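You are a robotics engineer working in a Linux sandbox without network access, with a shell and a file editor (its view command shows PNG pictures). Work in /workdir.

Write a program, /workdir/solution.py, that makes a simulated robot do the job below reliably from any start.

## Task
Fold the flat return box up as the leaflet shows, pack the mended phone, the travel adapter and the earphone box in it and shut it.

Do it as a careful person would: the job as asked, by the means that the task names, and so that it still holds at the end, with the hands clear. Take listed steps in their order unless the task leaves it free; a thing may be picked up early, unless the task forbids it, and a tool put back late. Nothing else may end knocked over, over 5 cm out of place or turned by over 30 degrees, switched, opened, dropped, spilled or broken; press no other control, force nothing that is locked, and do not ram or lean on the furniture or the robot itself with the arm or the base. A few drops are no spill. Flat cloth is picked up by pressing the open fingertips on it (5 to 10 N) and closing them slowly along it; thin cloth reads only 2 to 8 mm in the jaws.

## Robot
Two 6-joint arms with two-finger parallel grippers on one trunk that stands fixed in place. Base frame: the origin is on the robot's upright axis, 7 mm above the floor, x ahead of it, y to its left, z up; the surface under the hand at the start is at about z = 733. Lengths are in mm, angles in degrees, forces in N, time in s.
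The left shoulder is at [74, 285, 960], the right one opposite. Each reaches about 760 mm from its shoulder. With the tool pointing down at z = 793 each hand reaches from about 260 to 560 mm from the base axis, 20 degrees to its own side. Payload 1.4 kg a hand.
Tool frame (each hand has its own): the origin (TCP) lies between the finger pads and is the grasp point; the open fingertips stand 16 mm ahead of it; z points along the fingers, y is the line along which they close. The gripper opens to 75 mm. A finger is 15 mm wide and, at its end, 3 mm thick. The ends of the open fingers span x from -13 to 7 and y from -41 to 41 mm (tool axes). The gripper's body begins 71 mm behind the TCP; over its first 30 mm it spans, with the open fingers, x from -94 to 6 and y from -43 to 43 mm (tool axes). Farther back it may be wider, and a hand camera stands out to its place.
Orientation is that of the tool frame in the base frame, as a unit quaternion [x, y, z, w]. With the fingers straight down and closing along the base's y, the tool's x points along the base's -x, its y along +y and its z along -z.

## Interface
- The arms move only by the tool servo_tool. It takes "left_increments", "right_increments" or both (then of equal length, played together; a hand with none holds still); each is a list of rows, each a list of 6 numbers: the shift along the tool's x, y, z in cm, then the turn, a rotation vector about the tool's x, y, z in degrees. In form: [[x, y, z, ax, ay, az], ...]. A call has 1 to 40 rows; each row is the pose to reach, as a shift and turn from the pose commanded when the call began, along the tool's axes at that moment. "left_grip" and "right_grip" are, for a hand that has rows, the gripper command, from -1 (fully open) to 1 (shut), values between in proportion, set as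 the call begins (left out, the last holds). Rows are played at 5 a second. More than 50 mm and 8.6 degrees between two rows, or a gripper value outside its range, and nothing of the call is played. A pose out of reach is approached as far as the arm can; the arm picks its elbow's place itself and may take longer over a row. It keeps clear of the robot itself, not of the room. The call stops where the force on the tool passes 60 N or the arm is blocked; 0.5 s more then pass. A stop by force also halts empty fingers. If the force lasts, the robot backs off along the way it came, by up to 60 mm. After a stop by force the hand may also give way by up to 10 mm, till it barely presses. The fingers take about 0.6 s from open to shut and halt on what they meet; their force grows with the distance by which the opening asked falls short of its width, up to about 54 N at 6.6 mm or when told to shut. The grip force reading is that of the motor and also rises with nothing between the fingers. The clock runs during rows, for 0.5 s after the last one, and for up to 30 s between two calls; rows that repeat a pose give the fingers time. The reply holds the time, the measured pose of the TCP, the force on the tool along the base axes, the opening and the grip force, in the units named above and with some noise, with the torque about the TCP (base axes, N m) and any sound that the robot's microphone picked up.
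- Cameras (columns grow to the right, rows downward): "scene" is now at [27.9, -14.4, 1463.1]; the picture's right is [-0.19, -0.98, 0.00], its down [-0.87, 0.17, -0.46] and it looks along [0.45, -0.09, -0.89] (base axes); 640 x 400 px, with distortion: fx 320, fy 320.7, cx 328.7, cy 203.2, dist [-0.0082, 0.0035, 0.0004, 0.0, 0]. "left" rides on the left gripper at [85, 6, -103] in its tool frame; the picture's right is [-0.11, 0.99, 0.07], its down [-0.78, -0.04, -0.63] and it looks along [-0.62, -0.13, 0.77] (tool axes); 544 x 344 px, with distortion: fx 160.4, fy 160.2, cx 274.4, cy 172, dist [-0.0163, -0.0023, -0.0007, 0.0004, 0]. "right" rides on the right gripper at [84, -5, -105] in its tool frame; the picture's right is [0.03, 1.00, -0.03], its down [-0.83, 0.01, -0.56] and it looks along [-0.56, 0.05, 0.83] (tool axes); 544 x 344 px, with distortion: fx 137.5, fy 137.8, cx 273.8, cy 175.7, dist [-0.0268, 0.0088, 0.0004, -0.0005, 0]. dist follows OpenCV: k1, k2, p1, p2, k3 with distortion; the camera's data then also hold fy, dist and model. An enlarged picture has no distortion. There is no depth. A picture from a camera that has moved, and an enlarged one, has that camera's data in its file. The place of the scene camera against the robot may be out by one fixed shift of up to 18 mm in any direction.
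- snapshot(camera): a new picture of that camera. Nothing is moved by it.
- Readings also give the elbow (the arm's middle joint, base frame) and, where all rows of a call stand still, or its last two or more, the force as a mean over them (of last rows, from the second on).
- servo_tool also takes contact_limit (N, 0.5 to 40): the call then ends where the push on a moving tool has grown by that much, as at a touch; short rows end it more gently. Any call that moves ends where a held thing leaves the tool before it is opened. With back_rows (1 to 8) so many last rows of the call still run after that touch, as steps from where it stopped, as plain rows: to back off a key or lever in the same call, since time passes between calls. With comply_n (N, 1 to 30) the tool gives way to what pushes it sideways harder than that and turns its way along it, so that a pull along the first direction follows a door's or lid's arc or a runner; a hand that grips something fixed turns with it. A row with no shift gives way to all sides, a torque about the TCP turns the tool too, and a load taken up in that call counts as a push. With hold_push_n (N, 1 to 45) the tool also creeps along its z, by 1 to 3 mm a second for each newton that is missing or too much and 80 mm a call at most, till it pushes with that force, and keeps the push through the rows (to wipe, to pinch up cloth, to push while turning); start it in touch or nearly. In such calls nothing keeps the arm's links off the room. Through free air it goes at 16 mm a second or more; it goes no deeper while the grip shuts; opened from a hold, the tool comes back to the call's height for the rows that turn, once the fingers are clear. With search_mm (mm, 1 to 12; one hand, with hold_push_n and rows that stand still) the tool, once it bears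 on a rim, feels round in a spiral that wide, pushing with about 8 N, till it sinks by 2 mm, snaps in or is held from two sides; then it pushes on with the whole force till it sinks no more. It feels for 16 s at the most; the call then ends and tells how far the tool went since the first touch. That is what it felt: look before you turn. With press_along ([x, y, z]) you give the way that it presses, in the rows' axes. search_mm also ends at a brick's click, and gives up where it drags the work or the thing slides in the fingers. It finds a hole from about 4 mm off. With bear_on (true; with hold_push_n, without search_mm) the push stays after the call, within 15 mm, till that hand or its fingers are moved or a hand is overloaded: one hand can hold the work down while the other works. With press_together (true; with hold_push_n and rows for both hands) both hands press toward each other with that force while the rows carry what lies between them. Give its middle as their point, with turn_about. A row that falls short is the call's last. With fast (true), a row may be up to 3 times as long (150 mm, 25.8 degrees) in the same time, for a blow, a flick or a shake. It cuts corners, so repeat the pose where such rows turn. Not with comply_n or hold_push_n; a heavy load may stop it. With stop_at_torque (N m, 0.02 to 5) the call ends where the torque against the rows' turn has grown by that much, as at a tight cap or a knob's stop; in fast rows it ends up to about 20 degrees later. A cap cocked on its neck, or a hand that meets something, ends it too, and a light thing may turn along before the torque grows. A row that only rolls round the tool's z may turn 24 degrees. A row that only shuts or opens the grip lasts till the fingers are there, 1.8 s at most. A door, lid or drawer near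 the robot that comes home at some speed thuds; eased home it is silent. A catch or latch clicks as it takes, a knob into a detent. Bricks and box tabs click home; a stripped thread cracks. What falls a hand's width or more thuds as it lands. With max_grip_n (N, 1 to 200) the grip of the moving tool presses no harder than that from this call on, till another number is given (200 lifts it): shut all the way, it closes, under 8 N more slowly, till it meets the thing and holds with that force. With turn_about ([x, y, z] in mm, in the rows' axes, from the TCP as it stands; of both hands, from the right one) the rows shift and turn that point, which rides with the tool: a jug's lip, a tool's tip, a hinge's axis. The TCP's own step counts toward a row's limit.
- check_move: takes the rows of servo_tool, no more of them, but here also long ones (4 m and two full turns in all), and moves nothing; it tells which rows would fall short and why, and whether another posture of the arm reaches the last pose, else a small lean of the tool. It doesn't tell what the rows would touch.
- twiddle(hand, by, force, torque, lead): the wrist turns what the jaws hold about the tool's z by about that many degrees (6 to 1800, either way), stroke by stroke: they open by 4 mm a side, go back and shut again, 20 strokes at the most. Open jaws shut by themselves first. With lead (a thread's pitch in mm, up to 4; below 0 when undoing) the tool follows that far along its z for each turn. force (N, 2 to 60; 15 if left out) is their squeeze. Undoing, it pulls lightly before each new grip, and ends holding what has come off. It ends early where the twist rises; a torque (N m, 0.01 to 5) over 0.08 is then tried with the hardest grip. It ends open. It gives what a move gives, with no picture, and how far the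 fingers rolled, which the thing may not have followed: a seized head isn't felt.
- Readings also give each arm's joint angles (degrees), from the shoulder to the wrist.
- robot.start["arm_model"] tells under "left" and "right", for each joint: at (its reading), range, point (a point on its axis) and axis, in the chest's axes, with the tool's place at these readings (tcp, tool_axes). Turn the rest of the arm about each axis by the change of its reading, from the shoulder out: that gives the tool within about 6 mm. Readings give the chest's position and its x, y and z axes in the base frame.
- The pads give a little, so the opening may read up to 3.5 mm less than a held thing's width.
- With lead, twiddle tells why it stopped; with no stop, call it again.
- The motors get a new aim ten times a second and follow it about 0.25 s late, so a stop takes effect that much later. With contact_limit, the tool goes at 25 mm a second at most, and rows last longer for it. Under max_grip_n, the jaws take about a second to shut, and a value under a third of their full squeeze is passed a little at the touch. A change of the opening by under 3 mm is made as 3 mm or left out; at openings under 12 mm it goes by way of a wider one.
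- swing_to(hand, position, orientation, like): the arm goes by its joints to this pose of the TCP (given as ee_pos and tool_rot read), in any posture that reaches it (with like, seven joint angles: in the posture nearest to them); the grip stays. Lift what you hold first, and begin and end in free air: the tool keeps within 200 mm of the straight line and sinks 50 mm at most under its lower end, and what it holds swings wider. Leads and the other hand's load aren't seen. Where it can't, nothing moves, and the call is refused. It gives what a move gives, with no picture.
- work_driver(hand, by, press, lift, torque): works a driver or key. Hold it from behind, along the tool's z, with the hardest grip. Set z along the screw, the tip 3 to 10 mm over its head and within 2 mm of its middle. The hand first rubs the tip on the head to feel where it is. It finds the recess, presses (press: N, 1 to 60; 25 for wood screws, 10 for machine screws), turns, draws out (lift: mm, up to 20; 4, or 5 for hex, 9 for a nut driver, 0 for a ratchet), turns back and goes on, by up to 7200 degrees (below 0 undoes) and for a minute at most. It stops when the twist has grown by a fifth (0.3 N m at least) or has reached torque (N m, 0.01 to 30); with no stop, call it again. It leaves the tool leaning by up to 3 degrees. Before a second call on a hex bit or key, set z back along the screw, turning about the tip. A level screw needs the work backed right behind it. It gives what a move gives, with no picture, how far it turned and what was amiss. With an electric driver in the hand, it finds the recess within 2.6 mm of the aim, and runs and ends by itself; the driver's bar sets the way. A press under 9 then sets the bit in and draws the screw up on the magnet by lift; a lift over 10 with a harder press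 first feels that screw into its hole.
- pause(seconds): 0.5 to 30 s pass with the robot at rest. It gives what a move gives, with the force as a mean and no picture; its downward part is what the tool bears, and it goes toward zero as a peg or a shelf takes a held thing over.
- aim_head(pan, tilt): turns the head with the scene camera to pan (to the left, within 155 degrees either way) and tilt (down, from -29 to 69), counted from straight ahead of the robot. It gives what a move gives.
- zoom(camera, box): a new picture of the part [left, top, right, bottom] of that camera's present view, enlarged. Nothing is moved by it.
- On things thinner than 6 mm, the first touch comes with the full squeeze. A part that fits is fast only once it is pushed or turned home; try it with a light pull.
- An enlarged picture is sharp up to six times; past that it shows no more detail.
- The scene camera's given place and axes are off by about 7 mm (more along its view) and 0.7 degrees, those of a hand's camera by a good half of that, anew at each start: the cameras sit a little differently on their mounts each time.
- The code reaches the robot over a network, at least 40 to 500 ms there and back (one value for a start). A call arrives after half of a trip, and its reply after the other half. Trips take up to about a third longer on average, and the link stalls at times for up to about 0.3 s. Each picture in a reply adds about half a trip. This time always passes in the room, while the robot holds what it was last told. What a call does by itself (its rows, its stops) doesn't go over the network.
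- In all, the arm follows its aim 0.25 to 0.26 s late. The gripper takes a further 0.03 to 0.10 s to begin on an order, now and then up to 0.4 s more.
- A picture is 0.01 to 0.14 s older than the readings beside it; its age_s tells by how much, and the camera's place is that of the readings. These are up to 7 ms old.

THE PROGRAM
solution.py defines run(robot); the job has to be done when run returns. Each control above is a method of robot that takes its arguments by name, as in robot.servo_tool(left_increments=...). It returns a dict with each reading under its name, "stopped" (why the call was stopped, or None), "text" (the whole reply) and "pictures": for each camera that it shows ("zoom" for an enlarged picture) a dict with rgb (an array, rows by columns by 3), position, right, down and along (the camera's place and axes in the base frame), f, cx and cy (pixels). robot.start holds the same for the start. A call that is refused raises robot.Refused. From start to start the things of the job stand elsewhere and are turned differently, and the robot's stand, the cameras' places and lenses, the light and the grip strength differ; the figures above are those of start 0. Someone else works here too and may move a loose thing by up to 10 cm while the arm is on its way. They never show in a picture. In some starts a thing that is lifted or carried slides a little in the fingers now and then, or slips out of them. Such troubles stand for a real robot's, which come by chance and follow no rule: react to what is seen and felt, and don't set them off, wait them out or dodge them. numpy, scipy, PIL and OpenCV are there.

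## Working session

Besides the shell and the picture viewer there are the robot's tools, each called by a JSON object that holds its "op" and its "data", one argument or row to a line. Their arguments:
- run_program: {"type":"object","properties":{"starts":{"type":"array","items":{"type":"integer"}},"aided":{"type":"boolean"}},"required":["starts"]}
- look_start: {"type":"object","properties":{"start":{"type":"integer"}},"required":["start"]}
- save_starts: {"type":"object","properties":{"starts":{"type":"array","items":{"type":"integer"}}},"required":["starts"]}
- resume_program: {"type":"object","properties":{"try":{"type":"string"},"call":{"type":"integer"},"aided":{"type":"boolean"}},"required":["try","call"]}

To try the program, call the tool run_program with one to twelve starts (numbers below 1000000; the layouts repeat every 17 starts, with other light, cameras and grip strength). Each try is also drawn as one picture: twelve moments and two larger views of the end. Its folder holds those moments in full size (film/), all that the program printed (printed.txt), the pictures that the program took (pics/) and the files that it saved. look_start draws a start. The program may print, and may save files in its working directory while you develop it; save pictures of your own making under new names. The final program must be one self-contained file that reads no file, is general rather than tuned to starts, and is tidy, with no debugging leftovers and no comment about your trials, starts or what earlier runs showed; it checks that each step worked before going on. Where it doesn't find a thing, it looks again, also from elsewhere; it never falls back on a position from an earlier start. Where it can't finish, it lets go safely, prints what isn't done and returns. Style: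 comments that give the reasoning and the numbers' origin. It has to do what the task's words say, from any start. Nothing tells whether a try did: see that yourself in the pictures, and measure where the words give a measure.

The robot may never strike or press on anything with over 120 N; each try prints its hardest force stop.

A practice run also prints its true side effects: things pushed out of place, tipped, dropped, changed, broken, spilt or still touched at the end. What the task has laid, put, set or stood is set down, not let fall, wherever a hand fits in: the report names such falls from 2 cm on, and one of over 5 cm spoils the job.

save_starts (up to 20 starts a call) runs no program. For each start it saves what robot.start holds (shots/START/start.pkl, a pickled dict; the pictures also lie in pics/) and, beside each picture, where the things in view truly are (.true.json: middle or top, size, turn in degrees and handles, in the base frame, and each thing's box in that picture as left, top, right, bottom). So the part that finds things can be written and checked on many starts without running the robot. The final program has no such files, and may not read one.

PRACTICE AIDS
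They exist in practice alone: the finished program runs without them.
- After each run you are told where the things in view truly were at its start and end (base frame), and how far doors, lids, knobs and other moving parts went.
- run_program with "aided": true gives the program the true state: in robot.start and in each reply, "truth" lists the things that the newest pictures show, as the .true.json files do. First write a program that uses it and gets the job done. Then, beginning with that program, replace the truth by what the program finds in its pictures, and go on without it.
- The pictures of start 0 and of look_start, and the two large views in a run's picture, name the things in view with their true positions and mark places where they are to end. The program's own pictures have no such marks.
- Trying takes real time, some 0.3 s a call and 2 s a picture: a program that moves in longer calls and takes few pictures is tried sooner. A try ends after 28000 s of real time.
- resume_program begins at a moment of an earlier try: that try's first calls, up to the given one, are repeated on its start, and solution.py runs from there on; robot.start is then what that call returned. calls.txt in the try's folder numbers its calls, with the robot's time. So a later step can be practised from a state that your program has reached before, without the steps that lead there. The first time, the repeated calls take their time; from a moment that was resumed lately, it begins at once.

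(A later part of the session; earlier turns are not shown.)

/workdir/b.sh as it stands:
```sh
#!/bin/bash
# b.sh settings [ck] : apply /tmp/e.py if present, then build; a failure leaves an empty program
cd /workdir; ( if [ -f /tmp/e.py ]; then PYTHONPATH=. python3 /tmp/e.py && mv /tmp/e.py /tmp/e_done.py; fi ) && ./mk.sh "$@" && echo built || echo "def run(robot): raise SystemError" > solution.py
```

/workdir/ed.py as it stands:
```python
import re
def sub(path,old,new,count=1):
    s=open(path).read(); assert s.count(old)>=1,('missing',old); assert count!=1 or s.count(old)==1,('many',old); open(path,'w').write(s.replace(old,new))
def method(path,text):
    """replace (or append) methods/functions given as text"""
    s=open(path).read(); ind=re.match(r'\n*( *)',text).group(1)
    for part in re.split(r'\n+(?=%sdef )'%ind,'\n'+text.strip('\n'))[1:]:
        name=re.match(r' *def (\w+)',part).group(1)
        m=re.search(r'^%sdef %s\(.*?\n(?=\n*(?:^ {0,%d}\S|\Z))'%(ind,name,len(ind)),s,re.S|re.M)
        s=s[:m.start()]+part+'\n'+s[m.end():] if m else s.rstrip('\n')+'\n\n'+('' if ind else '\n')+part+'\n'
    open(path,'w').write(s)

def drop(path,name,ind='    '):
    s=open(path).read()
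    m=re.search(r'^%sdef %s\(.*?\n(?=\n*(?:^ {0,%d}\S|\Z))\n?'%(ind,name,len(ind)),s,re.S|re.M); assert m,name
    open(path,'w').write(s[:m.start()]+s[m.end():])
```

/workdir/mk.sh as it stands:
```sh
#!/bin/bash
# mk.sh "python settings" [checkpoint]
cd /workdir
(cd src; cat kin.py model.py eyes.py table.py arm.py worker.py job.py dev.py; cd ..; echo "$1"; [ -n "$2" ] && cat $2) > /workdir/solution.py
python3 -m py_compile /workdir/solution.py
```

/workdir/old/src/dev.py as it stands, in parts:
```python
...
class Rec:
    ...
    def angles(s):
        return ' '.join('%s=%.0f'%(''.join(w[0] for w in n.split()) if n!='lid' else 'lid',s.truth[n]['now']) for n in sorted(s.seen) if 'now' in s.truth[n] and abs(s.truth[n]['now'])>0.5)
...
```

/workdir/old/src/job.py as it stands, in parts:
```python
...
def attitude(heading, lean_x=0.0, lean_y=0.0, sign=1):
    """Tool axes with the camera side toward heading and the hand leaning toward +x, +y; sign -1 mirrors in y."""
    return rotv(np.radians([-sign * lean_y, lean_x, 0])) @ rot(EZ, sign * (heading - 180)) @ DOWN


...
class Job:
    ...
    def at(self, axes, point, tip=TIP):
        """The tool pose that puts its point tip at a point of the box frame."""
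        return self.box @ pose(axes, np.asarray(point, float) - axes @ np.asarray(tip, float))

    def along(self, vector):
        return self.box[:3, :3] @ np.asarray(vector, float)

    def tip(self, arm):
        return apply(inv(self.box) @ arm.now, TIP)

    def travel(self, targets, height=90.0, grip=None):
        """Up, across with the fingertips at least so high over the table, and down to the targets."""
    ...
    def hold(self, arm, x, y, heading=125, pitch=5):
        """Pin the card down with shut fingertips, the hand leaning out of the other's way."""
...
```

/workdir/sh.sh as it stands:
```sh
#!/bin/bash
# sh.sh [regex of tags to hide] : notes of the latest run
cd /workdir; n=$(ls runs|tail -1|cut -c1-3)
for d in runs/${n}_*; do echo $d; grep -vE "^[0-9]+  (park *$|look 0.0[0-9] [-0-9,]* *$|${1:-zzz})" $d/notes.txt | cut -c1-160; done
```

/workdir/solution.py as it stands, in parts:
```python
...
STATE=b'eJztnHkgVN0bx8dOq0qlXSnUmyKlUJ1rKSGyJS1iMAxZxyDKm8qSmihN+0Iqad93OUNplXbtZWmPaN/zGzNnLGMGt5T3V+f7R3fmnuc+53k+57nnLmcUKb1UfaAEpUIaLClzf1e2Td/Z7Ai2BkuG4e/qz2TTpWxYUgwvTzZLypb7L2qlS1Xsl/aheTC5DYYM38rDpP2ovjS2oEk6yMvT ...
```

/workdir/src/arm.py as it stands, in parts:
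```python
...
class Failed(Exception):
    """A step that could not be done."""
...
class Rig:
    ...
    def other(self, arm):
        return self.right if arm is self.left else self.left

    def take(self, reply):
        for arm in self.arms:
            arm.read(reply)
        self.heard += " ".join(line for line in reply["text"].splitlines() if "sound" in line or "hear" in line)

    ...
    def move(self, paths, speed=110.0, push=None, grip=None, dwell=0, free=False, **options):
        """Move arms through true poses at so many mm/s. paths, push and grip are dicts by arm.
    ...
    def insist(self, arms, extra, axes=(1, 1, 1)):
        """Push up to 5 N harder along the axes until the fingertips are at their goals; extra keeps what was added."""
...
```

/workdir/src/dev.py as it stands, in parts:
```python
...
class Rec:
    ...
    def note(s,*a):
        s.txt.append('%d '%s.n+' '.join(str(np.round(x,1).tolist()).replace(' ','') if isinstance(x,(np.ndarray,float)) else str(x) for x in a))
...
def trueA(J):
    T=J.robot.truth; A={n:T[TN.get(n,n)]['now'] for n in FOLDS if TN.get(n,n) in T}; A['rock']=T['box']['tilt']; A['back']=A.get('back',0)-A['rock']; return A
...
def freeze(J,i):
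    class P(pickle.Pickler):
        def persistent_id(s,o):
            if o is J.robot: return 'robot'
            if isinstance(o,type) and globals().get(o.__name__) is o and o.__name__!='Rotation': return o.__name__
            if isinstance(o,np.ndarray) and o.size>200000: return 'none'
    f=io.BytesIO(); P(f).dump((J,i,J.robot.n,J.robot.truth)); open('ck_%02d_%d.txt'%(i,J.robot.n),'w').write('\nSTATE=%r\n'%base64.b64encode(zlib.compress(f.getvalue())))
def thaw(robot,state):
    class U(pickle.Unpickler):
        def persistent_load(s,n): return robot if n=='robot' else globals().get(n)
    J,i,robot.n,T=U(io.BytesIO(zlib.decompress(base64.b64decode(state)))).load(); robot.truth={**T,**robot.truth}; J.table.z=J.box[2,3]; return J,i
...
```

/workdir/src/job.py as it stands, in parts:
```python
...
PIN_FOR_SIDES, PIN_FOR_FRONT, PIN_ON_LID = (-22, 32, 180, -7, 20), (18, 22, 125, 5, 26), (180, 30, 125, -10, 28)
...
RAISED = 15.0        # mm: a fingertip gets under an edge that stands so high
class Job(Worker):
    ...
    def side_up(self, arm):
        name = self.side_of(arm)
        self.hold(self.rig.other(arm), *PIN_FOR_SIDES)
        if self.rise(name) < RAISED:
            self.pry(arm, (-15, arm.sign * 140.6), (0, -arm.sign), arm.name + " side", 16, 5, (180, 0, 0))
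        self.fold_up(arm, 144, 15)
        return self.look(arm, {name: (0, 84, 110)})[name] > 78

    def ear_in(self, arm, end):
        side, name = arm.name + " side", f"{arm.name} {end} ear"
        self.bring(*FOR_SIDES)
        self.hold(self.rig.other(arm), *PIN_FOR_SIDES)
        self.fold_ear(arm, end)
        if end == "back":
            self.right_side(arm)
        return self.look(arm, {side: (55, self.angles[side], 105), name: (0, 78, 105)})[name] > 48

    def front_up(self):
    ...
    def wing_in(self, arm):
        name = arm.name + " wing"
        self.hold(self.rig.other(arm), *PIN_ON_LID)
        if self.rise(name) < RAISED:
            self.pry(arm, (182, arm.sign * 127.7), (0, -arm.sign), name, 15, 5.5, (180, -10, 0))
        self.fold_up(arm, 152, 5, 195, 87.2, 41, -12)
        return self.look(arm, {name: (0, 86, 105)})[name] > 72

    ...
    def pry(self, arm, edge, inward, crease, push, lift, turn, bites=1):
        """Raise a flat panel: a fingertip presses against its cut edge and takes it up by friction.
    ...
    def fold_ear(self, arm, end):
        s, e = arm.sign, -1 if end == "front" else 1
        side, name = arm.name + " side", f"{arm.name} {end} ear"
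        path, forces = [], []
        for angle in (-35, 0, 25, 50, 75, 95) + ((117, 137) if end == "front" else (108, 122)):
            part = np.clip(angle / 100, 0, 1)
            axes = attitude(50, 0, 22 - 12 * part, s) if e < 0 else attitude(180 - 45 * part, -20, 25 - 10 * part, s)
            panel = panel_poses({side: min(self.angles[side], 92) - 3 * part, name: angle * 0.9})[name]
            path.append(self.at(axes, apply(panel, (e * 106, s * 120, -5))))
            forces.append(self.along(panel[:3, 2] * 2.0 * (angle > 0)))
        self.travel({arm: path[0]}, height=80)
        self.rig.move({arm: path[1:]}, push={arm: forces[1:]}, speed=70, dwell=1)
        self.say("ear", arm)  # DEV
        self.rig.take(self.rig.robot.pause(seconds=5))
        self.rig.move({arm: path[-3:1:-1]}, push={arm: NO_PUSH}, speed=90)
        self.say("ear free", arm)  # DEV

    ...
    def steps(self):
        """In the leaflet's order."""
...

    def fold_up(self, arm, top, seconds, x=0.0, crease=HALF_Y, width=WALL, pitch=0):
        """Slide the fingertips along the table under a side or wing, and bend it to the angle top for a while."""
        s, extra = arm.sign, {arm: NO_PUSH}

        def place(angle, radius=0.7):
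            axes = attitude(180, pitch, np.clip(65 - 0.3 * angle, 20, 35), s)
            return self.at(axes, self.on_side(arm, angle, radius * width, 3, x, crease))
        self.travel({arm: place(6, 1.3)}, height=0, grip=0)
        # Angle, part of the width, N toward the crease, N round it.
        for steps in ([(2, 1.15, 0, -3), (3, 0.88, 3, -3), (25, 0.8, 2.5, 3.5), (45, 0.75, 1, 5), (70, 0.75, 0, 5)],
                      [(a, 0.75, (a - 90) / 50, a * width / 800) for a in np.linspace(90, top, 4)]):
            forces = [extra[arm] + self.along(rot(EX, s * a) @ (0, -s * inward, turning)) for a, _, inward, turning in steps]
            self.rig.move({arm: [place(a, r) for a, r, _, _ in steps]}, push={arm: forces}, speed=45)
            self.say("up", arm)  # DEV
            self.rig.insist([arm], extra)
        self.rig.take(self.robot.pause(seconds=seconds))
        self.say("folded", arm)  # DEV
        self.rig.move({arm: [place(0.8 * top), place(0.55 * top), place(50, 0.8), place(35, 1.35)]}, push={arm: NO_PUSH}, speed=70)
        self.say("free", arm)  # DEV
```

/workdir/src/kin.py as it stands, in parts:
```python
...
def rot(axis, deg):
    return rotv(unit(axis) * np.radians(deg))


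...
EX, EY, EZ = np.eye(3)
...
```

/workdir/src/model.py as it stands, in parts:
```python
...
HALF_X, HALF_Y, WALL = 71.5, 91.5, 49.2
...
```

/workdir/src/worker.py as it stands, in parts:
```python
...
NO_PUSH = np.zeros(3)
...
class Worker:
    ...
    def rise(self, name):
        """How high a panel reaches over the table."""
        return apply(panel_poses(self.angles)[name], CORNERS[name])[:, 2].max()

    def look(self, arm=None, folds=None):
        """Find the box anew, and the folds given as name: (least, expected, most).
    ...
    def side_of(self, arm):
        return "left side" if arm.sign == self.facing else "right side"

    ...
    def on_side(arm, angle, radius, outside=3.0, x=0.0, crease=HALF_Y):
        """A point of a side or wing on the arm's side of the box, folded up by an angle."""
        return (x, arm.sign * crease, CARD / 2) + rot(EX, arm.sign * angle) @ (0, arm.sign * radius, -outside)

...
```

```bash
cd /workdir && cat > /tmp/e.py <<'E'
from ed import *
P='src/job.py'
sub(P,'(-35, 0, 25, 50, 75, 95) + ((117, 137) if end == "front" else (108, 122)):','(-45, -10, 22, 45, 68, 90) + ((115, 137) if end == "front" else (105, 117)):')
sub(P,'name: angle * 0.9})','name: angle})')
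sub(P,'part = np.clip(angle / 100, 0, 1)','part = np.clip(angle / 90, 0, 1)')
sub(P,'def fold_up(self, arm, top, seconds, x=0.0','def fold_up(self, arm, top, force, seconds, x=0.0')
sub(P,'[(a, 0.75, (a - 90) / 50, a * width / 800) for a in np.linspace(90, top, 4)]','[(95, 0.75, 0, 5), (115, 0.75, 0.5, 6), (135, 0.75, 1, 7), (top, 0.75, 1.5, force)]')
sub(P,'self.fold_up(arm, 144, 15)','self.fold_up(arm, 152, 15, 15)')
sub(P,'self.fold_up(arm, 152, 5, 195','self.fold_up(arm, 152, 7, 5, 195')
E
./b.sh "LAST=7; TRIES=1" runs/048_start21/ck_01_125.txt
```

```text
built
```

{"op": "resume_program", "data": {
  "try": "048_start21",
  "call": 125,
  "aided": true
}}

```text
start 21: the program ran to its end; ended at 377 s after 60 calls; force stops 0; side effects: none; picture: runs/065_start21/film.png
truly, at the start (base frame, mm): flat return box middle [418.0, -38.0, 739.0], turned -88.0 degrees; mended phone middle [517.0, 209.0, 746.0], turned -16.0 degrees; flat return box inside top [419.0, -38.0, 741.0], turned -88.0 degrees; travel adapter middle [469.0, -274.0, 749.0], turned 77.0 degrees; earphone box middle [380.0, -263.0, 748.0], turned -22.0 degrees; flat return box left front ear middle [316.0, 74.0, 739.0], turned to -0.0 degrees (shut 90.0, open 0.0); flat return box inner wall middle [266.0, -43.0, 739.0], turned to -0.0 degrees (shut 90.0, open 0.0); flat return box wall top middle [294.0, -42.0, 739.0], turned to -0.0 degrees (shut 90.0, open 0.0); flat return box front wall middle [322.0, -41.0, 739.0], turned to -0.0 degrees (shut 90.0, open 0.0); flat return box left side middle [414.0, 78.0, 739.0], turned to 0.0 degrees (shut 90.0, open 0.0); flat return box right front ear middle [324.0, -157.0, 739.0], turned to -0.0 degrees (shut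 90.0, open 0.0); flat return box right side middle [422.0, -154.0, 739.0], turned to 0.0 degrees (shut 90.0, open 0.0); flat return box left back ear middle [509.0, 81.0, 739.0], turned to 0.0 degrees (shut 90.0, open 0.0); blue charging lead middle [332.0, 285.0, 740.0]; narrow blue plug middle [436.0, 229.0, 742.0], turned -77.0 degrees; flat return box back wall middle [514.0, -35.0, 739.0], turned to -0.0 degrees (shut 90.0, open 0.0)
truly, at the end (base frame, mm): flat return box middle [430.0, -10.0, 739.0], turned -93.0 degrees; mended phone middle [517.0, 209.0, 746.0], turned -16.0 degrees; flat return box inside top [432.0, -10.0, 741.0], turned -93.0 degrees; travel adapter middle [469.0, -274.0, 749.0], turned 77.0 degrees; earphone box middle [380.0, -263.0, 748.0], turned -22.0 degrees; blue charging lead middle [332.0, 285.0, 740.0]; green charging lead middle [353.0, 463.0, 740.0]; narrow green plug middle [426.0, 401.0, 742.0], turned -122.0 degrees; wide blue plug middle [431.0, 330.0, 742.0], turned -89.0 degrees; wide green plug middle [474.0, 462.0, 742.0], turned -86.0 degrees; narrow blue plug middle [436.0, 229.0, 742.0], turned -77.0 degrees; flat return box right front ear middle [329.0, -94.0, 764.0], turned to 4.4 degrees (shut 90.0, open 0.0); flat return box left front ear middle [346.0, 104.0, 766.0], turned to -42.5 degrees (shut 90.0, open 0.0); flat return box right side middle [426.0, -101.0, 764.0], turned to 90.0 degrees (shut 90.0, open 0.0); flat return box left side middle [435.0, 80.0, 764.0], turned to 95.2 degrees (shut 90.0, open 0.0); charger switch middle [601.0, 519.0, 801.0], slid to 0.0 (shut 0.0, open 14.0)
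truly, parts that move: flat return box left front ear turns from 90 (shut) to 0 (open) degrees: -0 at the start, -74.8 to -0 on the way, -42.5 at the end; flat return box inner wall turns from 90 (shut) to 0 (open) degrees: -0 at the start, -0 to -0 on the way, 0 at the end; flat return box wall top turns from 90 (shut) to 0 (open) degrees: -0 at the start, -0 to -0 on the way, -0 at the end; flat return box front wall turns from 90 (shut) to 0 (open) degrees: -0 at the start, -0 to 1.1 on the way, 0.8 at the end; flat return box left side turns from 90 (shut) to 0 (open) degrees: 0 at the start, 0 to 159.6 on the way, 95.2 at the end; flat return box right front ear turns from 90 (shut) to 0 (open) degrees: -0 at the start, -75.6 to 19.5 on the way, 4.4 at the end; flat return box right side turns from 90 (shut) to 0 (open) degrees: 0 at the start, 0 to 159.9 on the way, 90 at the end; flat return box left back ear turns from 90 (shut) to 0 (open) degrees: 0 at the start, -74.7 to 0 on the way, -42.5 at the end
```

```bash
cd /workdir && ./sh.sh "hold|open|bear|lift|bitten|let go"
```

```text
runs/065_start21
125  # 1 side_up 428,-13,0
139  up l 4,105,36 F 1,4,-2 ls=72 
141  up l -4,56,25 F -1,6,16 ls=144 lfe=-18 lbe=-18 
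144  folded l -4,52,14 F -1,2,11 ls=160 lfe=-75 lbe=-75 
145  free l 0,148,36 F 1,0,0 ls=95 lfe=-42 lbe=-43 
147  look 0.05 1,0,0 ls 101/95
147  # 2 side_up 428,-13,0
162  up r 0,-105,37 F 0,-4,-3 rs=69 
163  up r 0,-58,26 F -2,-6,16 rs=144 rfe=-17 rbe=-17 
165  folded r 0,-54,16 F -1,-4,13 rs=160 rfe=-76 rbe=-76 
166  free r -3,-147,35 F 0,0,-2 rs=96 rfe=-43 rbe=-43 
168  look 0.08 2,0,0 rs 96/96
168  # 3 ear_in 429,-15,0
170  ear r -98,-89,31 F -10,-3,8 rfe=19 
172  ear free r -109,-85,27 F 1,1,-1 rfe=16 
174 LOOK! 0.04 2,1,0 rs 94/96 rfe 76/16
174  # 4 ear_in 430,-14,0
176 STOP None ['row 16 (row 16: the arm would meet the other arm; short by 6.0 mm and 0.0 degrees)']
176 AT ear_in:1086 fold_ear:1203 move:747 play:716
178 STOP None ['row 2 (row 2: the arm would meet the other arm; short by 15.0 mm and 1.0 degrees)']
183 AGAIN ear_in a move was cut short: out of reach
183 GAVE UP 4 folding the right back ear in
184  park rs=90 rfe=4 rbe=4 BOX -11,-2,-3 
185  end BOX -11,-2,-3 
```

```bash
cd /workdir && cat > /tmp/e.py <<'E'
from ed import *
P='src/job.py'
sub(P,'(e * 106, s * 120, -5))))','(e * 106, s * 120, np.interp(angle, (-45, 30), (-34, -5))))))')
sub(P,'''            self.say("up", arm)  # DEV
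            self.rig.insist([arm], extra)
''','''            self.say("up", arm)  # DEV
            if steps[-1][0] < top:
                self.rig.insist([arm], extra)
''')
E
cat > exp/f2.py <<'E'
def main(robot):
    J,_=thaw(robot,STATE); L,R=J.rig.arms
    for a,ws in ((L,(0.5,0.5,1)),(R,(3,))):
        J.hold(J.rig.other(a),*PIN_FOR_SIDES); n=a.name+' side'
        J.pry(a,(-15,a.sign*140.6),(0,-a.sign),n,16,5,(180,0,0))
        for w in ws:
            J.fold_up(a,160,21,w); robot.note(w,trueA(J)[n])
            if trueA(J)[n]>88: break
        J.look(a,{n:(0,88,110),a.name+' front ear':(-60,-35,10),a.name+' back ear':(-60,-35,10)})
    freeze(J,3)
    for a in (R,L):
        for e in ('front','back'): J.ear_in(a,e)
    freeze(J,7); J.front_up(); freeze(J,8)
E
./b.sh "$(cat exp/f2.py)" runs/048_start21/ck_01_125.txt
```

```text
built
```

{"op": "resume_program", "data": {
  "try": "048_start21",
  "call": 125,
  "aided": true
}}

```text
start 21: the program ran to its end; ended at 355 s after 64 calls; force stops 0; side effects: pb box is still touched; picture: runs/066_start21/film.png
truly, at the start (base frame, mm): flat return box middle [418.0, -38.0, 739.0], turned -88.0 degrees; mended phone middle [517.0, 209.0, 746.0], turned -16.0 degrees; flat return box inside top [419.0, -38.0, 741.0], turned -88.0 degrees; travel adapter middle [469.0, -274.0, 749.0], turned 77.0 degrees; earphone box middle [380.0, -263.0, 748.0], turned -22.0 degrees; flat return box left front ear middle [316.0, 74.0, 739.0], turned to -0.0 degrees (shut 90.0, open 0.0); flat return box inner wall middle [266.0, -43.0, 739.0], turned to -0.0 degrees (shut 90.0, open 0.0); flat return box wall top middle [294.0, -42.0, 739.0], turned to -0.0 degrees (shut 90.0, open 0.0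); flat return box front wall middle [322.0, -41.0, 739.0], turned to -0.0 degrees (shut 90.0, open 0.0); flat return box left side middle [414.0, 78.0, 739.0], turned to 0.0 degrees (shut 90.0, open 0.0); flat return box right front ear middle [324.0, -157.0, 739.0], turned to -0.0 degrees (shut 90.0, open 0.0); flat return box right side middle [422.0, -154.0, 739.0], turned to 0.0 degrees (shut 90.0, open 0.0); flat return box left back ear middle [509.0, 81.0, 739.0], turned to 0.0 degrees (shut 90.0, open 0.0); blue charging lead middle [332.0, 285.0, 740.0]; narrow blue plug middle [436.0, 229.0, 742.0], turned -77.0 degrees; flat return box back wall middle [514.0, -35.0, 739.0], turned to -0.0 degrees (shut 90.0, open 0.0)
truly, at the end (base frame, mm): flat return box middle [436.0, 21.0, 739.0], turned -89.0 degrees; mended phone middle [517.0, 209.0, 746.0], turned -16.0 degrees; flat return box inside top [438.0, 21.0, 741.0], turned -89.0 degrees; earphone box middle [380.0, -263.0, 748.0], turned -22.0 degrees; flat return box right front ear middle [366.0, -47.0, 768.0], turned to 82.9 degrees (shut 90.0, open 0.0); flat return box front wall middle [340.0, 19.0, 739.0], turned to 0.0 degrees (shut 90.0, open 0.0); flat return box left side middle [433.0, 120.0, 763.0], turned to 73.7 degrees (shut 90.0, open 0.0); flat return box wall top middle [312.0, 18.0, 739.0], turned to 0.0 degrees (shut 90.0, open 0.0); flat return box inner wall middle [284.0, 18.0, 739.0], turned to -0.0 degrees (shut 90.0, open 0.0); flat return box right side middle [438.0, -74.0, 764.0], turned to 81.4 degrees (shut 90.0, open 0.0); flat return box left front ear middle [337.0, 125.0, 761.0], turned to -15.5 degrees (shut 90.0, open 0.0); flat return box back wall middle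 [532.0, 24.0, 739.0], turned to 0.0 degrees (shut 90.0, open 0.0); flat return box left back ear middle [528.0, 130.0, 761.0], turned to -16.5 degrees (shut 90.0, open 0.0); flat return box right back ear middle [530.0, -87.0, 761.0], turned to -34.2 degrees (shut 90.0, open 0.0); narrow blue plug middle [436.0, 229.0, 742.0], turned -77.0 degrees; flat return box lid middle [623.0, 26.0, 739.0], turned to -0.0 degrees (shut 90.0, open 0.0)
truly, parts that move: flat return box left front ear turns from 90 (shut) to 0 (open) degrees: -0 at the start, -77 to -0 on the way, -15.5 at the end; flat return box inner wall turns from 90 (shut) to 0 (open) degrees: -0 at the start, -0 to -0 on the way, -0 at the end; flat return box wall top turns from 90 (shut) to 0 (open) degrees: -0 at the start, -0 to -0 on the way, 0 at the end; flat return box front wall turns from 90 (shut) to 0 (open) degrees: -0 at the start, -0 to -0 on the way, 0 at the end; flat return box left side turns from 90 (shut) to 0 (open) degrees: 0 at the start, 0 to 160.9 on the way, 73.7 at the end; flat return box right front ear turns from 90 (shut) to 0 (open) degrees: -0 at the start, -69.1 to 142.3 on the way, 82.9 at the end; flat return box right side turns from 90 (shut) to 0 (open) degrees: 0 at the start, 0 to 158.8 on the way, 81.4 at the end; flat return box left back ear turns from 90 (shut) to 0 (open) degrees: 0 at the start, -77 to 0 on the way, -16.5 at the end
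```

```bash
cd /workdir && ./sh.sh "hold|open|bear|lift|bitten|let go"
```

```text
runs/066_start21
139  up l 6,105,34 F 0,4,-2 ls=73 
141  up l -9,57,21 F -2,9,23 ls=148 lfe=-28 lbe=-28 
142  folded l -9,53,13 F -1,6,20 ls=161 lfe=-77 lbe=-77 
143  free l -1,148,34 F 2,-1,-1 ls=84 lfe=-38 lbe=-38 
143 0.5 84.5
145  up l 1,88,47 F 1,1,0 ls=97 
148  up l -9,96,-3 F -2,7,24 ls=94 
149  folded l -9,96,-3 F -1,8,24 
150  free l -1,148,35 F 2,-1,-1 ls=84 
150 0.5 84.5
152  up l 2,88,49 F 1,0,-1 ls=93 
155  up l -11,63,-1 F -1,4,23 ls=82 
156  folded l -11,63,-1 F -1,3,22 
157  free l -4,138,42 F 3,-2,-1 ls=64 lfe=-9 lbe=-9 BOX -4,28,2 
157 1 63.9
159 LOOK! 0.33 2,-8,-1 ls 41/64 lfe -4/-9 lbe 8/-9
160 LOOK! 0.01 3,1,-1 ls 63/64 lfe -9/-9 lbe -6/-9
175  up r 2,-106,39 F 1,-4,-2 rs=68 
178  up r -12,-73,15 F -1,-8,26 rs=142 rfe=-14 rbe=-14 
179  folded r -12,-70,9 F 1,-6,23 rs=159 rfe=-69 rbe=-69 
180  free r -3,-149,34 F 2,1,-1 rs=87 rfe=-34 rbe=-34 
180 3 87.2
182  look 0.10 1,-1,0 rs 87/87 rfe -33/-34 rbe -34/-34
184  ear r -54,-72,31 F -3,-1,0 lbe=-16 rfe=142 
186  ear free r -111,-91,29 F 0,1,0 ls=74 lfe=-15 rs=81 rfe=83 
188  look 0.17 2,0,0 rs 82/81 rfe 83/83
189  look 0.15 2,2,0 rs 80/81 rfe 82/83
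189 EXC Failed('the box does not look as it should') run:1635 main:1650 ear_in:1089 look:868
```

```bash
cd /workdir && cat > /tmp/e.py <<'E'
from ed import *
P='src/job.py'
method(P,'''    def fold_up(self, arm, rest, force, seconds, x=0.0, crease=HALF_Y, width=WALL, pitch=0):
        """Get the fingertips behind a side or wing that rests at an angle, and press it over to 155 degrees for a while."""
        s = arm.sign

        def place(angle, radius=0.65):
            axes = attitude(180, pitch, np.clip(65 - 0.3 * angle, 20, 35), s)
            return self.at(axes, self.on_side(arm, angle, radius * width, 3, x, crease))
        self.travel({arm: place(6, 1.3)}, height=0 if s * self.tip(arm)[1] > crease + width else 60, grip=0)
        # Angle, part of the width, N toward the crease, N round it. The first two slide along the table.
        steps = [(2, 1.15, 0, -3), (3, 0.88, 3, -3), (25, 0.8, 2.5, 3.5), (45, 0.75, 1, 5), (70, 0.68, 0, 5),
                 (95, 0.65, 0, 5), (115, 0.68, 0.5, 6), (135, 0.72, 1, 7), (155, 0.72, 1.5, force)]
        forces = [self.along(rot(EX, s * a) @ (0, -s * inward, turning)) * (1 if rest < 20 else np.clip((a - rest) / 40, 0, 1))
                  for a, _, inward, turning in steps]
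        self.rig.move({arm: [place(a, r) for a, r, _, _ in steps]}, push={arm: forces}, speed=45)
        self.say("up", arm)  # DEV
        self.rig.take(self.robot.pause(seconds=seconds))
        self.say("folded", arm)  # DEV
        if self.tip(arm)[2] < 5:
            raise Failed("the finger has slipped off the card")
        self.rig.move({arm: [place(120), place(85), place(50, 0.8), place(35, 1.35)]}, push={arm: NO_PUSH}, speed=70)
        self.say("free", arm)  # DEV

    def side_up(self, arm):
        name = self.side_of(arm)
        self.hold(self.rig.other(arm), *PIN_FOR_SIDES)
        if self.rise(name) < RAISED:
            self.pry(arm, (-15, arm.sign * 140.6), (0, -arm.sign), arm.name + " side", 16, 5, (180, 0, 0))
        # A crease keeps 0.57 of a bend that lasts 4 s. Past 140 degrees the ears have to give way, which takes 15 N.
        self.fold_up(arm, self.angles[name], 21 + 3 * min(self.attempt, 2), 4)
        ears = {name.replace("side", end + " ear"): (-60, -35, 10) for end in ("front", "back")}
        return self.look(arm, {name: (0, 90, 110), **ears})[name] > 85 - self.attempt
''')
sub(P,'self.fold_up(arm, 152, 7, 5, 195','self.fold_up(arm, self.angles[name], 6, 3, 195')
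sub(P,'name: (0, 78, 105)})[name] > 48','name: (-50, 85, 105)})[name] > 70 - 3 * self.attempt')
sub(P,'((115, 137) if end == "front" else (105, 117))','((116, 141) if end == "front" else (105, 117))')
E
./b.sh "LAST=12; TRIES=2" runs/048_start21/ck_01_125.txt
```

```text
built
```

{"op": "resume_program", "data": {
  "try": "048_start21",
  "call": 125,
  "aided": true
}}

```text
start 21: the program ran to its end; ended at 523 s after 120 calls; force stops 0; side effects: none; picture: runs/067_start21/film.png
truly, at the start (base frame, mm): flat return box middle [418.0, -38.0, 739.0], turned -88.0 degrees; mended phone middle [517.0, 209.0, 746.0], turned -16.0 degrees; flat return box inside top [419.0, -38.0, 741.0], turned -88.0 degrees; travel adapter middle [469.0, -274.0, 749.0], turned 77.0 degrees; earphone box middle [380.0, -263.0, 748.0], turned -22.0 degrees; flat return box left front ear middle [316.0, 74.0, 739.0], turned to -0.0 degrees (shut 90.0, open 0.0); flat return box inner wall middle [266.0, -43.0, 739.0], turned to -0.0 degrees (shut 90.0, open 0.0); flat return box wall top middle [294.0, -42.0, 739.0], turned to -0.0 degrees (shut 90.0, open 0.0); flat return box front wall middle [322.0, -41.0, 739.0], turned to -0.0 degrees (shut 90.0, open 0.0); flat return box left side middle [414.0, 78.0, 739.0], turned to 0.0 degrees (shut 90.0, open 0.0); flat return box right front ear middle [324.0, -157.0, 739.0], turned to -0.0 degrees (shut 90.0, open 0.0); flat return box right side middle [422.0, -154.0, 739.0], turned to 0.0 degrees (shut 90.0, open 0.0); flat return box left back ear middle [509.0, 81.0, 739.0], turned to 0.0 degrees (shut 90.0, open 0.0); blue charging lead middle [332.0, 285.0, 740.0]; narrow blue plug middle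 [436.0, 229.0, 742.0], turned -77.0 degrees; flat return box back wall middle [514.0, -35.0, 739.0], turned to -0.0 degrees (shut 90.0, open 0.0)
truly, at the end (base frame, mm): flat return box middle [442.0, -8.0, 739.0], turned -91.0 degrees; mended phone middle [517.0, 209.0, 746.0], turned -16.0 degrees; flat return box inside top [444.0, -8.0, 741.0], turned -91.0 degrees; travel adapter middle [469.0, -274.0, 749.0], turned 77.0 degrees; earphone box middle [380.0, -263.0, 748.0], turned -22.0 degrees; blue charging lead middle [332.0, 285.0, 740.0]; green charging lead middle [353.0, 463.0, 740.0]; narrow green plug middle [426.0, 401.0, 742.0], turned -122.0 degrees; wide blue plug middle [431.0, 330.0, 742.0], turned -89.0 degrees; wide green plug middle [474.0, 462.0, 742.0], turned -86.0 degrees; narrow blue plug middle [436.0, 229.0, 742.0], turned -77.0 degrees; flat return box right front ear middle [343.0, -103.0, 764.0], turned to 4.5 degrees (shut 90.0, open 0.0); flat return box right side middle [440.0, -107.0, 763.0], turned to 73.9 degrees (shut 90.0, open 0.0); flat return box left front ear middle [372.0, 54.0, 763.0], turned to 84.2 degrees (shut 90.0, open 0.0); flat return box left side middle [444.0, 82.0, 764.0], turned to 91.9 degrees (shut 90.0, open 0.0); charger switch middle [601.0, 519.0, 801.0], slid to 0.0 (shut 0.0, open 14.0)
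truly, parts that move: flat return box left front ear turns from 90 (shut) to 0 (open) degrees: -0 at the start, -78.6 to 145.3 on the way, 84.2 at the end; flat return box inner wall turns from 90 (shut) to 0 (open) degrees: -0 at the start, -0.1 to 13.3 on the way, 13.3 at the end; flat return box wall top turns from 90 (shut) to 0 (open) degrees: -0 at the start, -0.8 to 3.2 on the way, -0.8 at the end; flat return box front wall turns from 90 (shut) to 0 (open) degrees: -0 at the start, -0 to 1.2 on the way, 0.7 at the end; flat return box left side turns from 90 (shut) to 0 (open) degrees: 0 at the start, 0 to 160.9 on the way, 91.9 at the end; flat return box right front ear turns from 90 (shut) to 0 (open) degrees: -0 at the start, -77.9 to 30.4 on the way, 4.5 at the end; flat return box right side turns from 90 (shut) to 0 (open) degrees: 0 at the start, 0 to 160.7 on the way, 73.9 at the end; flat return box left back ear turns from 90 (shut) to 0 (open) degrees: 0 at the start, -78.6 to 142.3 on the way, 82.1 at the end
```

```bash
cd /workdir && ./sh.sh "hold|open|bear|lift|bitten|up |ear free"
```

```text
runs/067_start21
125  # 1 side_up 428,-13,0
137  let go l -17,92,53 F 2,-1,1 w14 
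140  folded l 1,52,13 F -2,8,18 ls=161 lfe=-79 lbe=-79 
141  free l -2,148,34 F 2,1,-1 ls=92 lfe=-42 lbe=-42 
143  look 0.01 1,0,0 ls 92/92 lfe -43/-42 lbe -44/-42
143  # 2 side_up 428,-13,0
156  let go r -21,-96,54 F 3,0,0 w14 
159  folded r 0,-55,14 F -1,-6,16 rs=161 rfe=-78 rbe=-78 
160  free r -1,-148,36 F 1,0,-1 rs=92 rfe=-42 rbe=-42 
162  look 0.01 1,0,0 rs 92/92 rfe -42/-42 rbe -42/-42
162  # 3 ear_in 428,-14,0
164  ear r -96,-84,29 F -10,-1,8 rfe=30 
168 LOOK! 0.01 1,1,0 rs 94/94 rfe 75/14
168  # 4 ear_in 429,-14,0
170 STOP None ['row 17 (row 17: the arm would meet the other arm; short by 11.0 mm and 1.0 degrees)']
170 AT ear_in:1088 fold_ear:1205 move:747 play:716
172 STOP None ['row 1 (row 1: the arm would meet the other arm; short by 9.0 mm and 1.0 degrees)']
177 AGAIN ear_in a move was cut short: out of reach
183  ear r 62,-61,33 F 3,0,1 rbe=135 
187  upright r 0,-91,31 F -3,-4,1 
190  look 0.01 2,0,0 rs 92/92 rbe 80/79
190  # 5 ear_in 428,-16,0
197  ear l -47,69,29 F -3,0,0 lfe=145 
201  look 0.02 2,0,0 ls 87/88 lfe 81/84
201  # 6 ear_in 428,-16,-1
203  ear l 55,64,33 F 3,-2,1 ls=92 lbe=142 
207  upright l 3,93,30 F -2,6,2 ls=92 
210  look 0.01 1,0,0 ls 94/92 lbe 80/82
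210  # 7 front_up 428,-15,-1
230  let go l -125,43,111 F 2,0,0 w14 BOX 3,-1,-1 
232  look 0.22 1,1,0 front 0/1 top 8/-1
233 LOOK! 0.22 2,1,0 front 0/1 top 11/-1
233 AT front_up:1100 look:868
235 AGAIN front_up the box does not look as it should
239  look 0.19 2,-1,0
240  look 0.18 2,-2,0
240 AT front_up:1097 hold:1013 look:868
243 AGAIN front_up the box does not look as it should
243 GAVE UP 7 rolling the front wall over
244  park BOX 3,0,-1 
245  end BOX 3,0,-1 
```

```bash
cd /workdir && sed -n '/^class Sight/,/^def locate_camera/p' src/eyes.py | grep -v '^$' | sed '/def from_above/,/^def fit_box/{/^def fit_box/!d}' ; sed -n 1,12p t3.py | cut -c1-200; cat t4.py | head -20 | cut -c1-200; ls runs/067_start21/pics | grep png | tr '\n' ' '
```

```text
class Sight:
    """A picture sorted by colour against the blue-grey table, which fills much of every picture."""
    def __init__(self, view, table, card):
        self.view = view
        tone = tone_of(view.rgb)
        near = (np.abs(tone - table) < (0.11, 0.06, 0.4)).all(-1)
        warmth, green, light = np.moveaxis(np.float32(tone - (np.median(tone[near], 0) if near.mean() > 0.05 else table)), -1, 0)
        self.tone = np.dstack([warmth, green, light])  # DEV
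        # Grey things (arms, floor, adapter) are about 0.22 warmer than the table, the card about 0.6.
        self.table = ramp(np.abs(warmth), 0.16, 0.09) * ramp(np.abs(green), 0.1, 0.05) * ramp(light, -0.6, -0.4) * ramp(light, 0.3, 0.18)
        self.card = ramp(warmth / card, 0.5, 0.7) * ramp(warmth / card, 2.1, 1.8)
        hue = green / np.maximum(warmth, 0.1)         # red -0.3, orange 0 to 0.2, yellow 0.35
        self.colour = {"blue": ramp(warmth, -0.09, -0.18),
                       "orange": ramp(warmth / card, 1.6, 1.9) * ramp(np.abs(hue - 0.06), 0.27, 0.19),
                       "white": ramp(light, 0.08, 0.2) * (1 - self.card) * ramp(np.abs(warmth - 0.25), 0.25, 0.15)}
        # What is neither card nor table may hide the card, so it hardly counts against it.
        self.evidence = np.float32(1.05 * self.card - 0.95 * self.table - 0.05)
        # The open flutes make a cut edge a dark line.
        lines = cv2.morphologyEx(light, cv2.MORPH_BLACKHAT, disc(5))
        self.flutes = cv2.GaussianBlur(np.float32(ramp(lines, 0.05, 0.45) * cv2.dilate(self.card, disc(3))), (0, 0), 1.5)
def fit_box(sights, box, angles, ranges, shift, turn):
    """The box's place, and the folds named in ranges, that explain the pictures best; first the fit's score."""
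    names = list(ranges)
    def state(p):
        return flat_pose(p[0], p[1], box[2, 3], p[2]), {**angles, **dict(zip(names, p[3:]))}
    guess = [box[0, 3], box[1, 3], yaw_of(box)]
    bounds = [(g - d, g + d) for g, d in zip(guess, (shift, shift, turn))] + list(ranges.values())
    p, best = search(lambda p: sum(s.box_score(*state(p), names) for s in sights), guess + [angles[n] for n in names], bounds)
    return (best, *state(p))
BLANK_EDGES = np.vstack(list(CUT_EDGES.values()))
def blank_edges(view, camera, reach):
    """Where the flat blank's edges show within so many pixels of their predicted places."""
    points, normals = BLANK_EDGES[:, :3].copy(), BLANK_EDGES[:, 3:]
    # An edge turned away shows its upper rim; of one that faces the camera, the upper third still looks like card.
    points[:, 2] = np.where(((camera[:3, 3] - points) * normals).sum(1) > 0, 1.9, CARD)
    pixels = view.project(points, camera)
    along = view.project(points + np.cross(EZ, normals), camera) - pixels
    out = np.c_[along[:, 1], -along[:, 0]] / (np.linalg.norm(along, axis=1)[:, None] + 1e-9)
    out *= np.sign(((view.project(points + normals, camera) - pixels) * out).sum(1))[:, None]
    steps = np.arange(-reach - 3, reach + 3.01, 0.5)
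    profile = sample(view.rgb, pixels[:, None] + steps[None, :, None] * out[:, None])
    warmth = profile[..., 0] - profile[..., 2]
    drop, steps = warmth[:, :-4] - warmth[:, 4:], steps[2:-2]
    rows, window = np.arange(len(points)), np.arange(-4, 5)
    peak = 4 + (drop * np.exp(-0.5 * (steps / reach) ** 2))[:, 4:-4].argmax(1)
    weights = np.clip(drop[rows[:, None], peak[:, None] + window] - 0.2 * drop[rows, peak][:, None], 0, None)
    found = pixels + (steps[peak] + 0.5 * (weights @ window) / (weights.sum(1) + 1e-9))[:, None] * out
    bluer_outside = profile[rows, peak + 7, 2] > 1.05 * profile[rows, peak - 3, 2]
    good = view.inside(found, 4) & view.inside(pixels) & (drop[rows, peak] > 12) & bluer_outside
    return points[good], found[good], out[good]
def aim_at_blank(view, camera):
    """Turn a roughly known camera (box frame) so that the flat blank's outline falls on the card's."""
    warmth = cv2.GaussianBlur(view.rgb[..., 0] - view.rgb[..., 2], (0, 0), 2.5)
    probes = np.stack([BLANK_EDGES[::2, :3] + side * BLANK_EDGES[::2, 3:] for side in (-8, 8)])
    def contrast(candidate):
        pixels = view.project(probes, candidate)
        within, without = sample(warmth, pixels)
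        return ((within - without) * view.inside(pixels).all(0)).sum()
    return max((camera @ twist(np.array([0, 0, 0, a, b, roll])) for roll in range(-6, 7, 3)
                for a in np.arange(-14, 14.1, 1.4) for b in np.arange(-11.2, 11.3, 1.4)), key=contrast)
def locate_camera(view, camera):
import sys,pickle,json,glob,time
exec(''.join(open(f'/workdir/src/{n}.py').read() for n in 'kin model eyes table'.split()))
np.set_printoptions(precision=1,suppress=True,linewidth=200)
def load(f):
    d=json.load(open(f[:-4]+'.json')); d['rgb']=cv2.imread(f)[...,::-1]; return View(d)
if __name__=='__main__':
  out=[]
  for n in (19,24,27):
    v=load(f'runs/047_start{n}/pics/003_scene.png'); pal=palette(v,738)
    S=Sight(v,*pal); t0=time.time()
    B=max([fit_box([S],flat_pose(430,-50,740,y),{},{},220,55) for y in (0,90,180,270)],key=lambda r:r[0])[1]
    T=Table(S,B); st=[T.station(*a) for a in((430,-40),(430,-205),(322,60),(420,-100))]; print(st,time.time()-t0); t0=time.time()
from t3 import *
for n in range(17):
    v=load(f'shots/{n}/pics/000_scene.png'); pal=palette(v,738); S=Sight(v,*pal)
    T={t['name']:t for t in json.load(open(f'shots/{n}/pics/000_scene.true.json'))['things']}
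    m=cv2.erode(np.uint8(S.tone[...,0]>1.05),disc(2)); k,lab,st,c=cv2.connectedComponentsWithStats(m); s='%2d card %.2f '%(n,pal[1])
    e=v.project(np.array(T['earphone box']['centre'])) if 'earphone box' in T else np.zeros(2)
    for i in range(1,k):
        if st[i,4]>12:
            t=np.median(S.tone[lab==i],0); s+=('*' if np.linalg.norm(c[i]-e)<14 else '')+'%.1f/%.2f '%(t[0],t[1]/t[0])
    print(s)
154_zoom.png 158_zoom.png 173_left.png 174_zoom.png 180_zoom.png 195_right.png 196_zoom.png 202_right.png 203_zoom.png 218_zoom.png 227_right.png 228_zoom.png 234_zoom.png 239_left.png 240_zoom.png 249_left.png 250_zoom.png 256_zoom.png 273_left.png 274_zoom.png 275_zoom.png 282_zoom.png 283_zoom.png 288_zoom.png 
```

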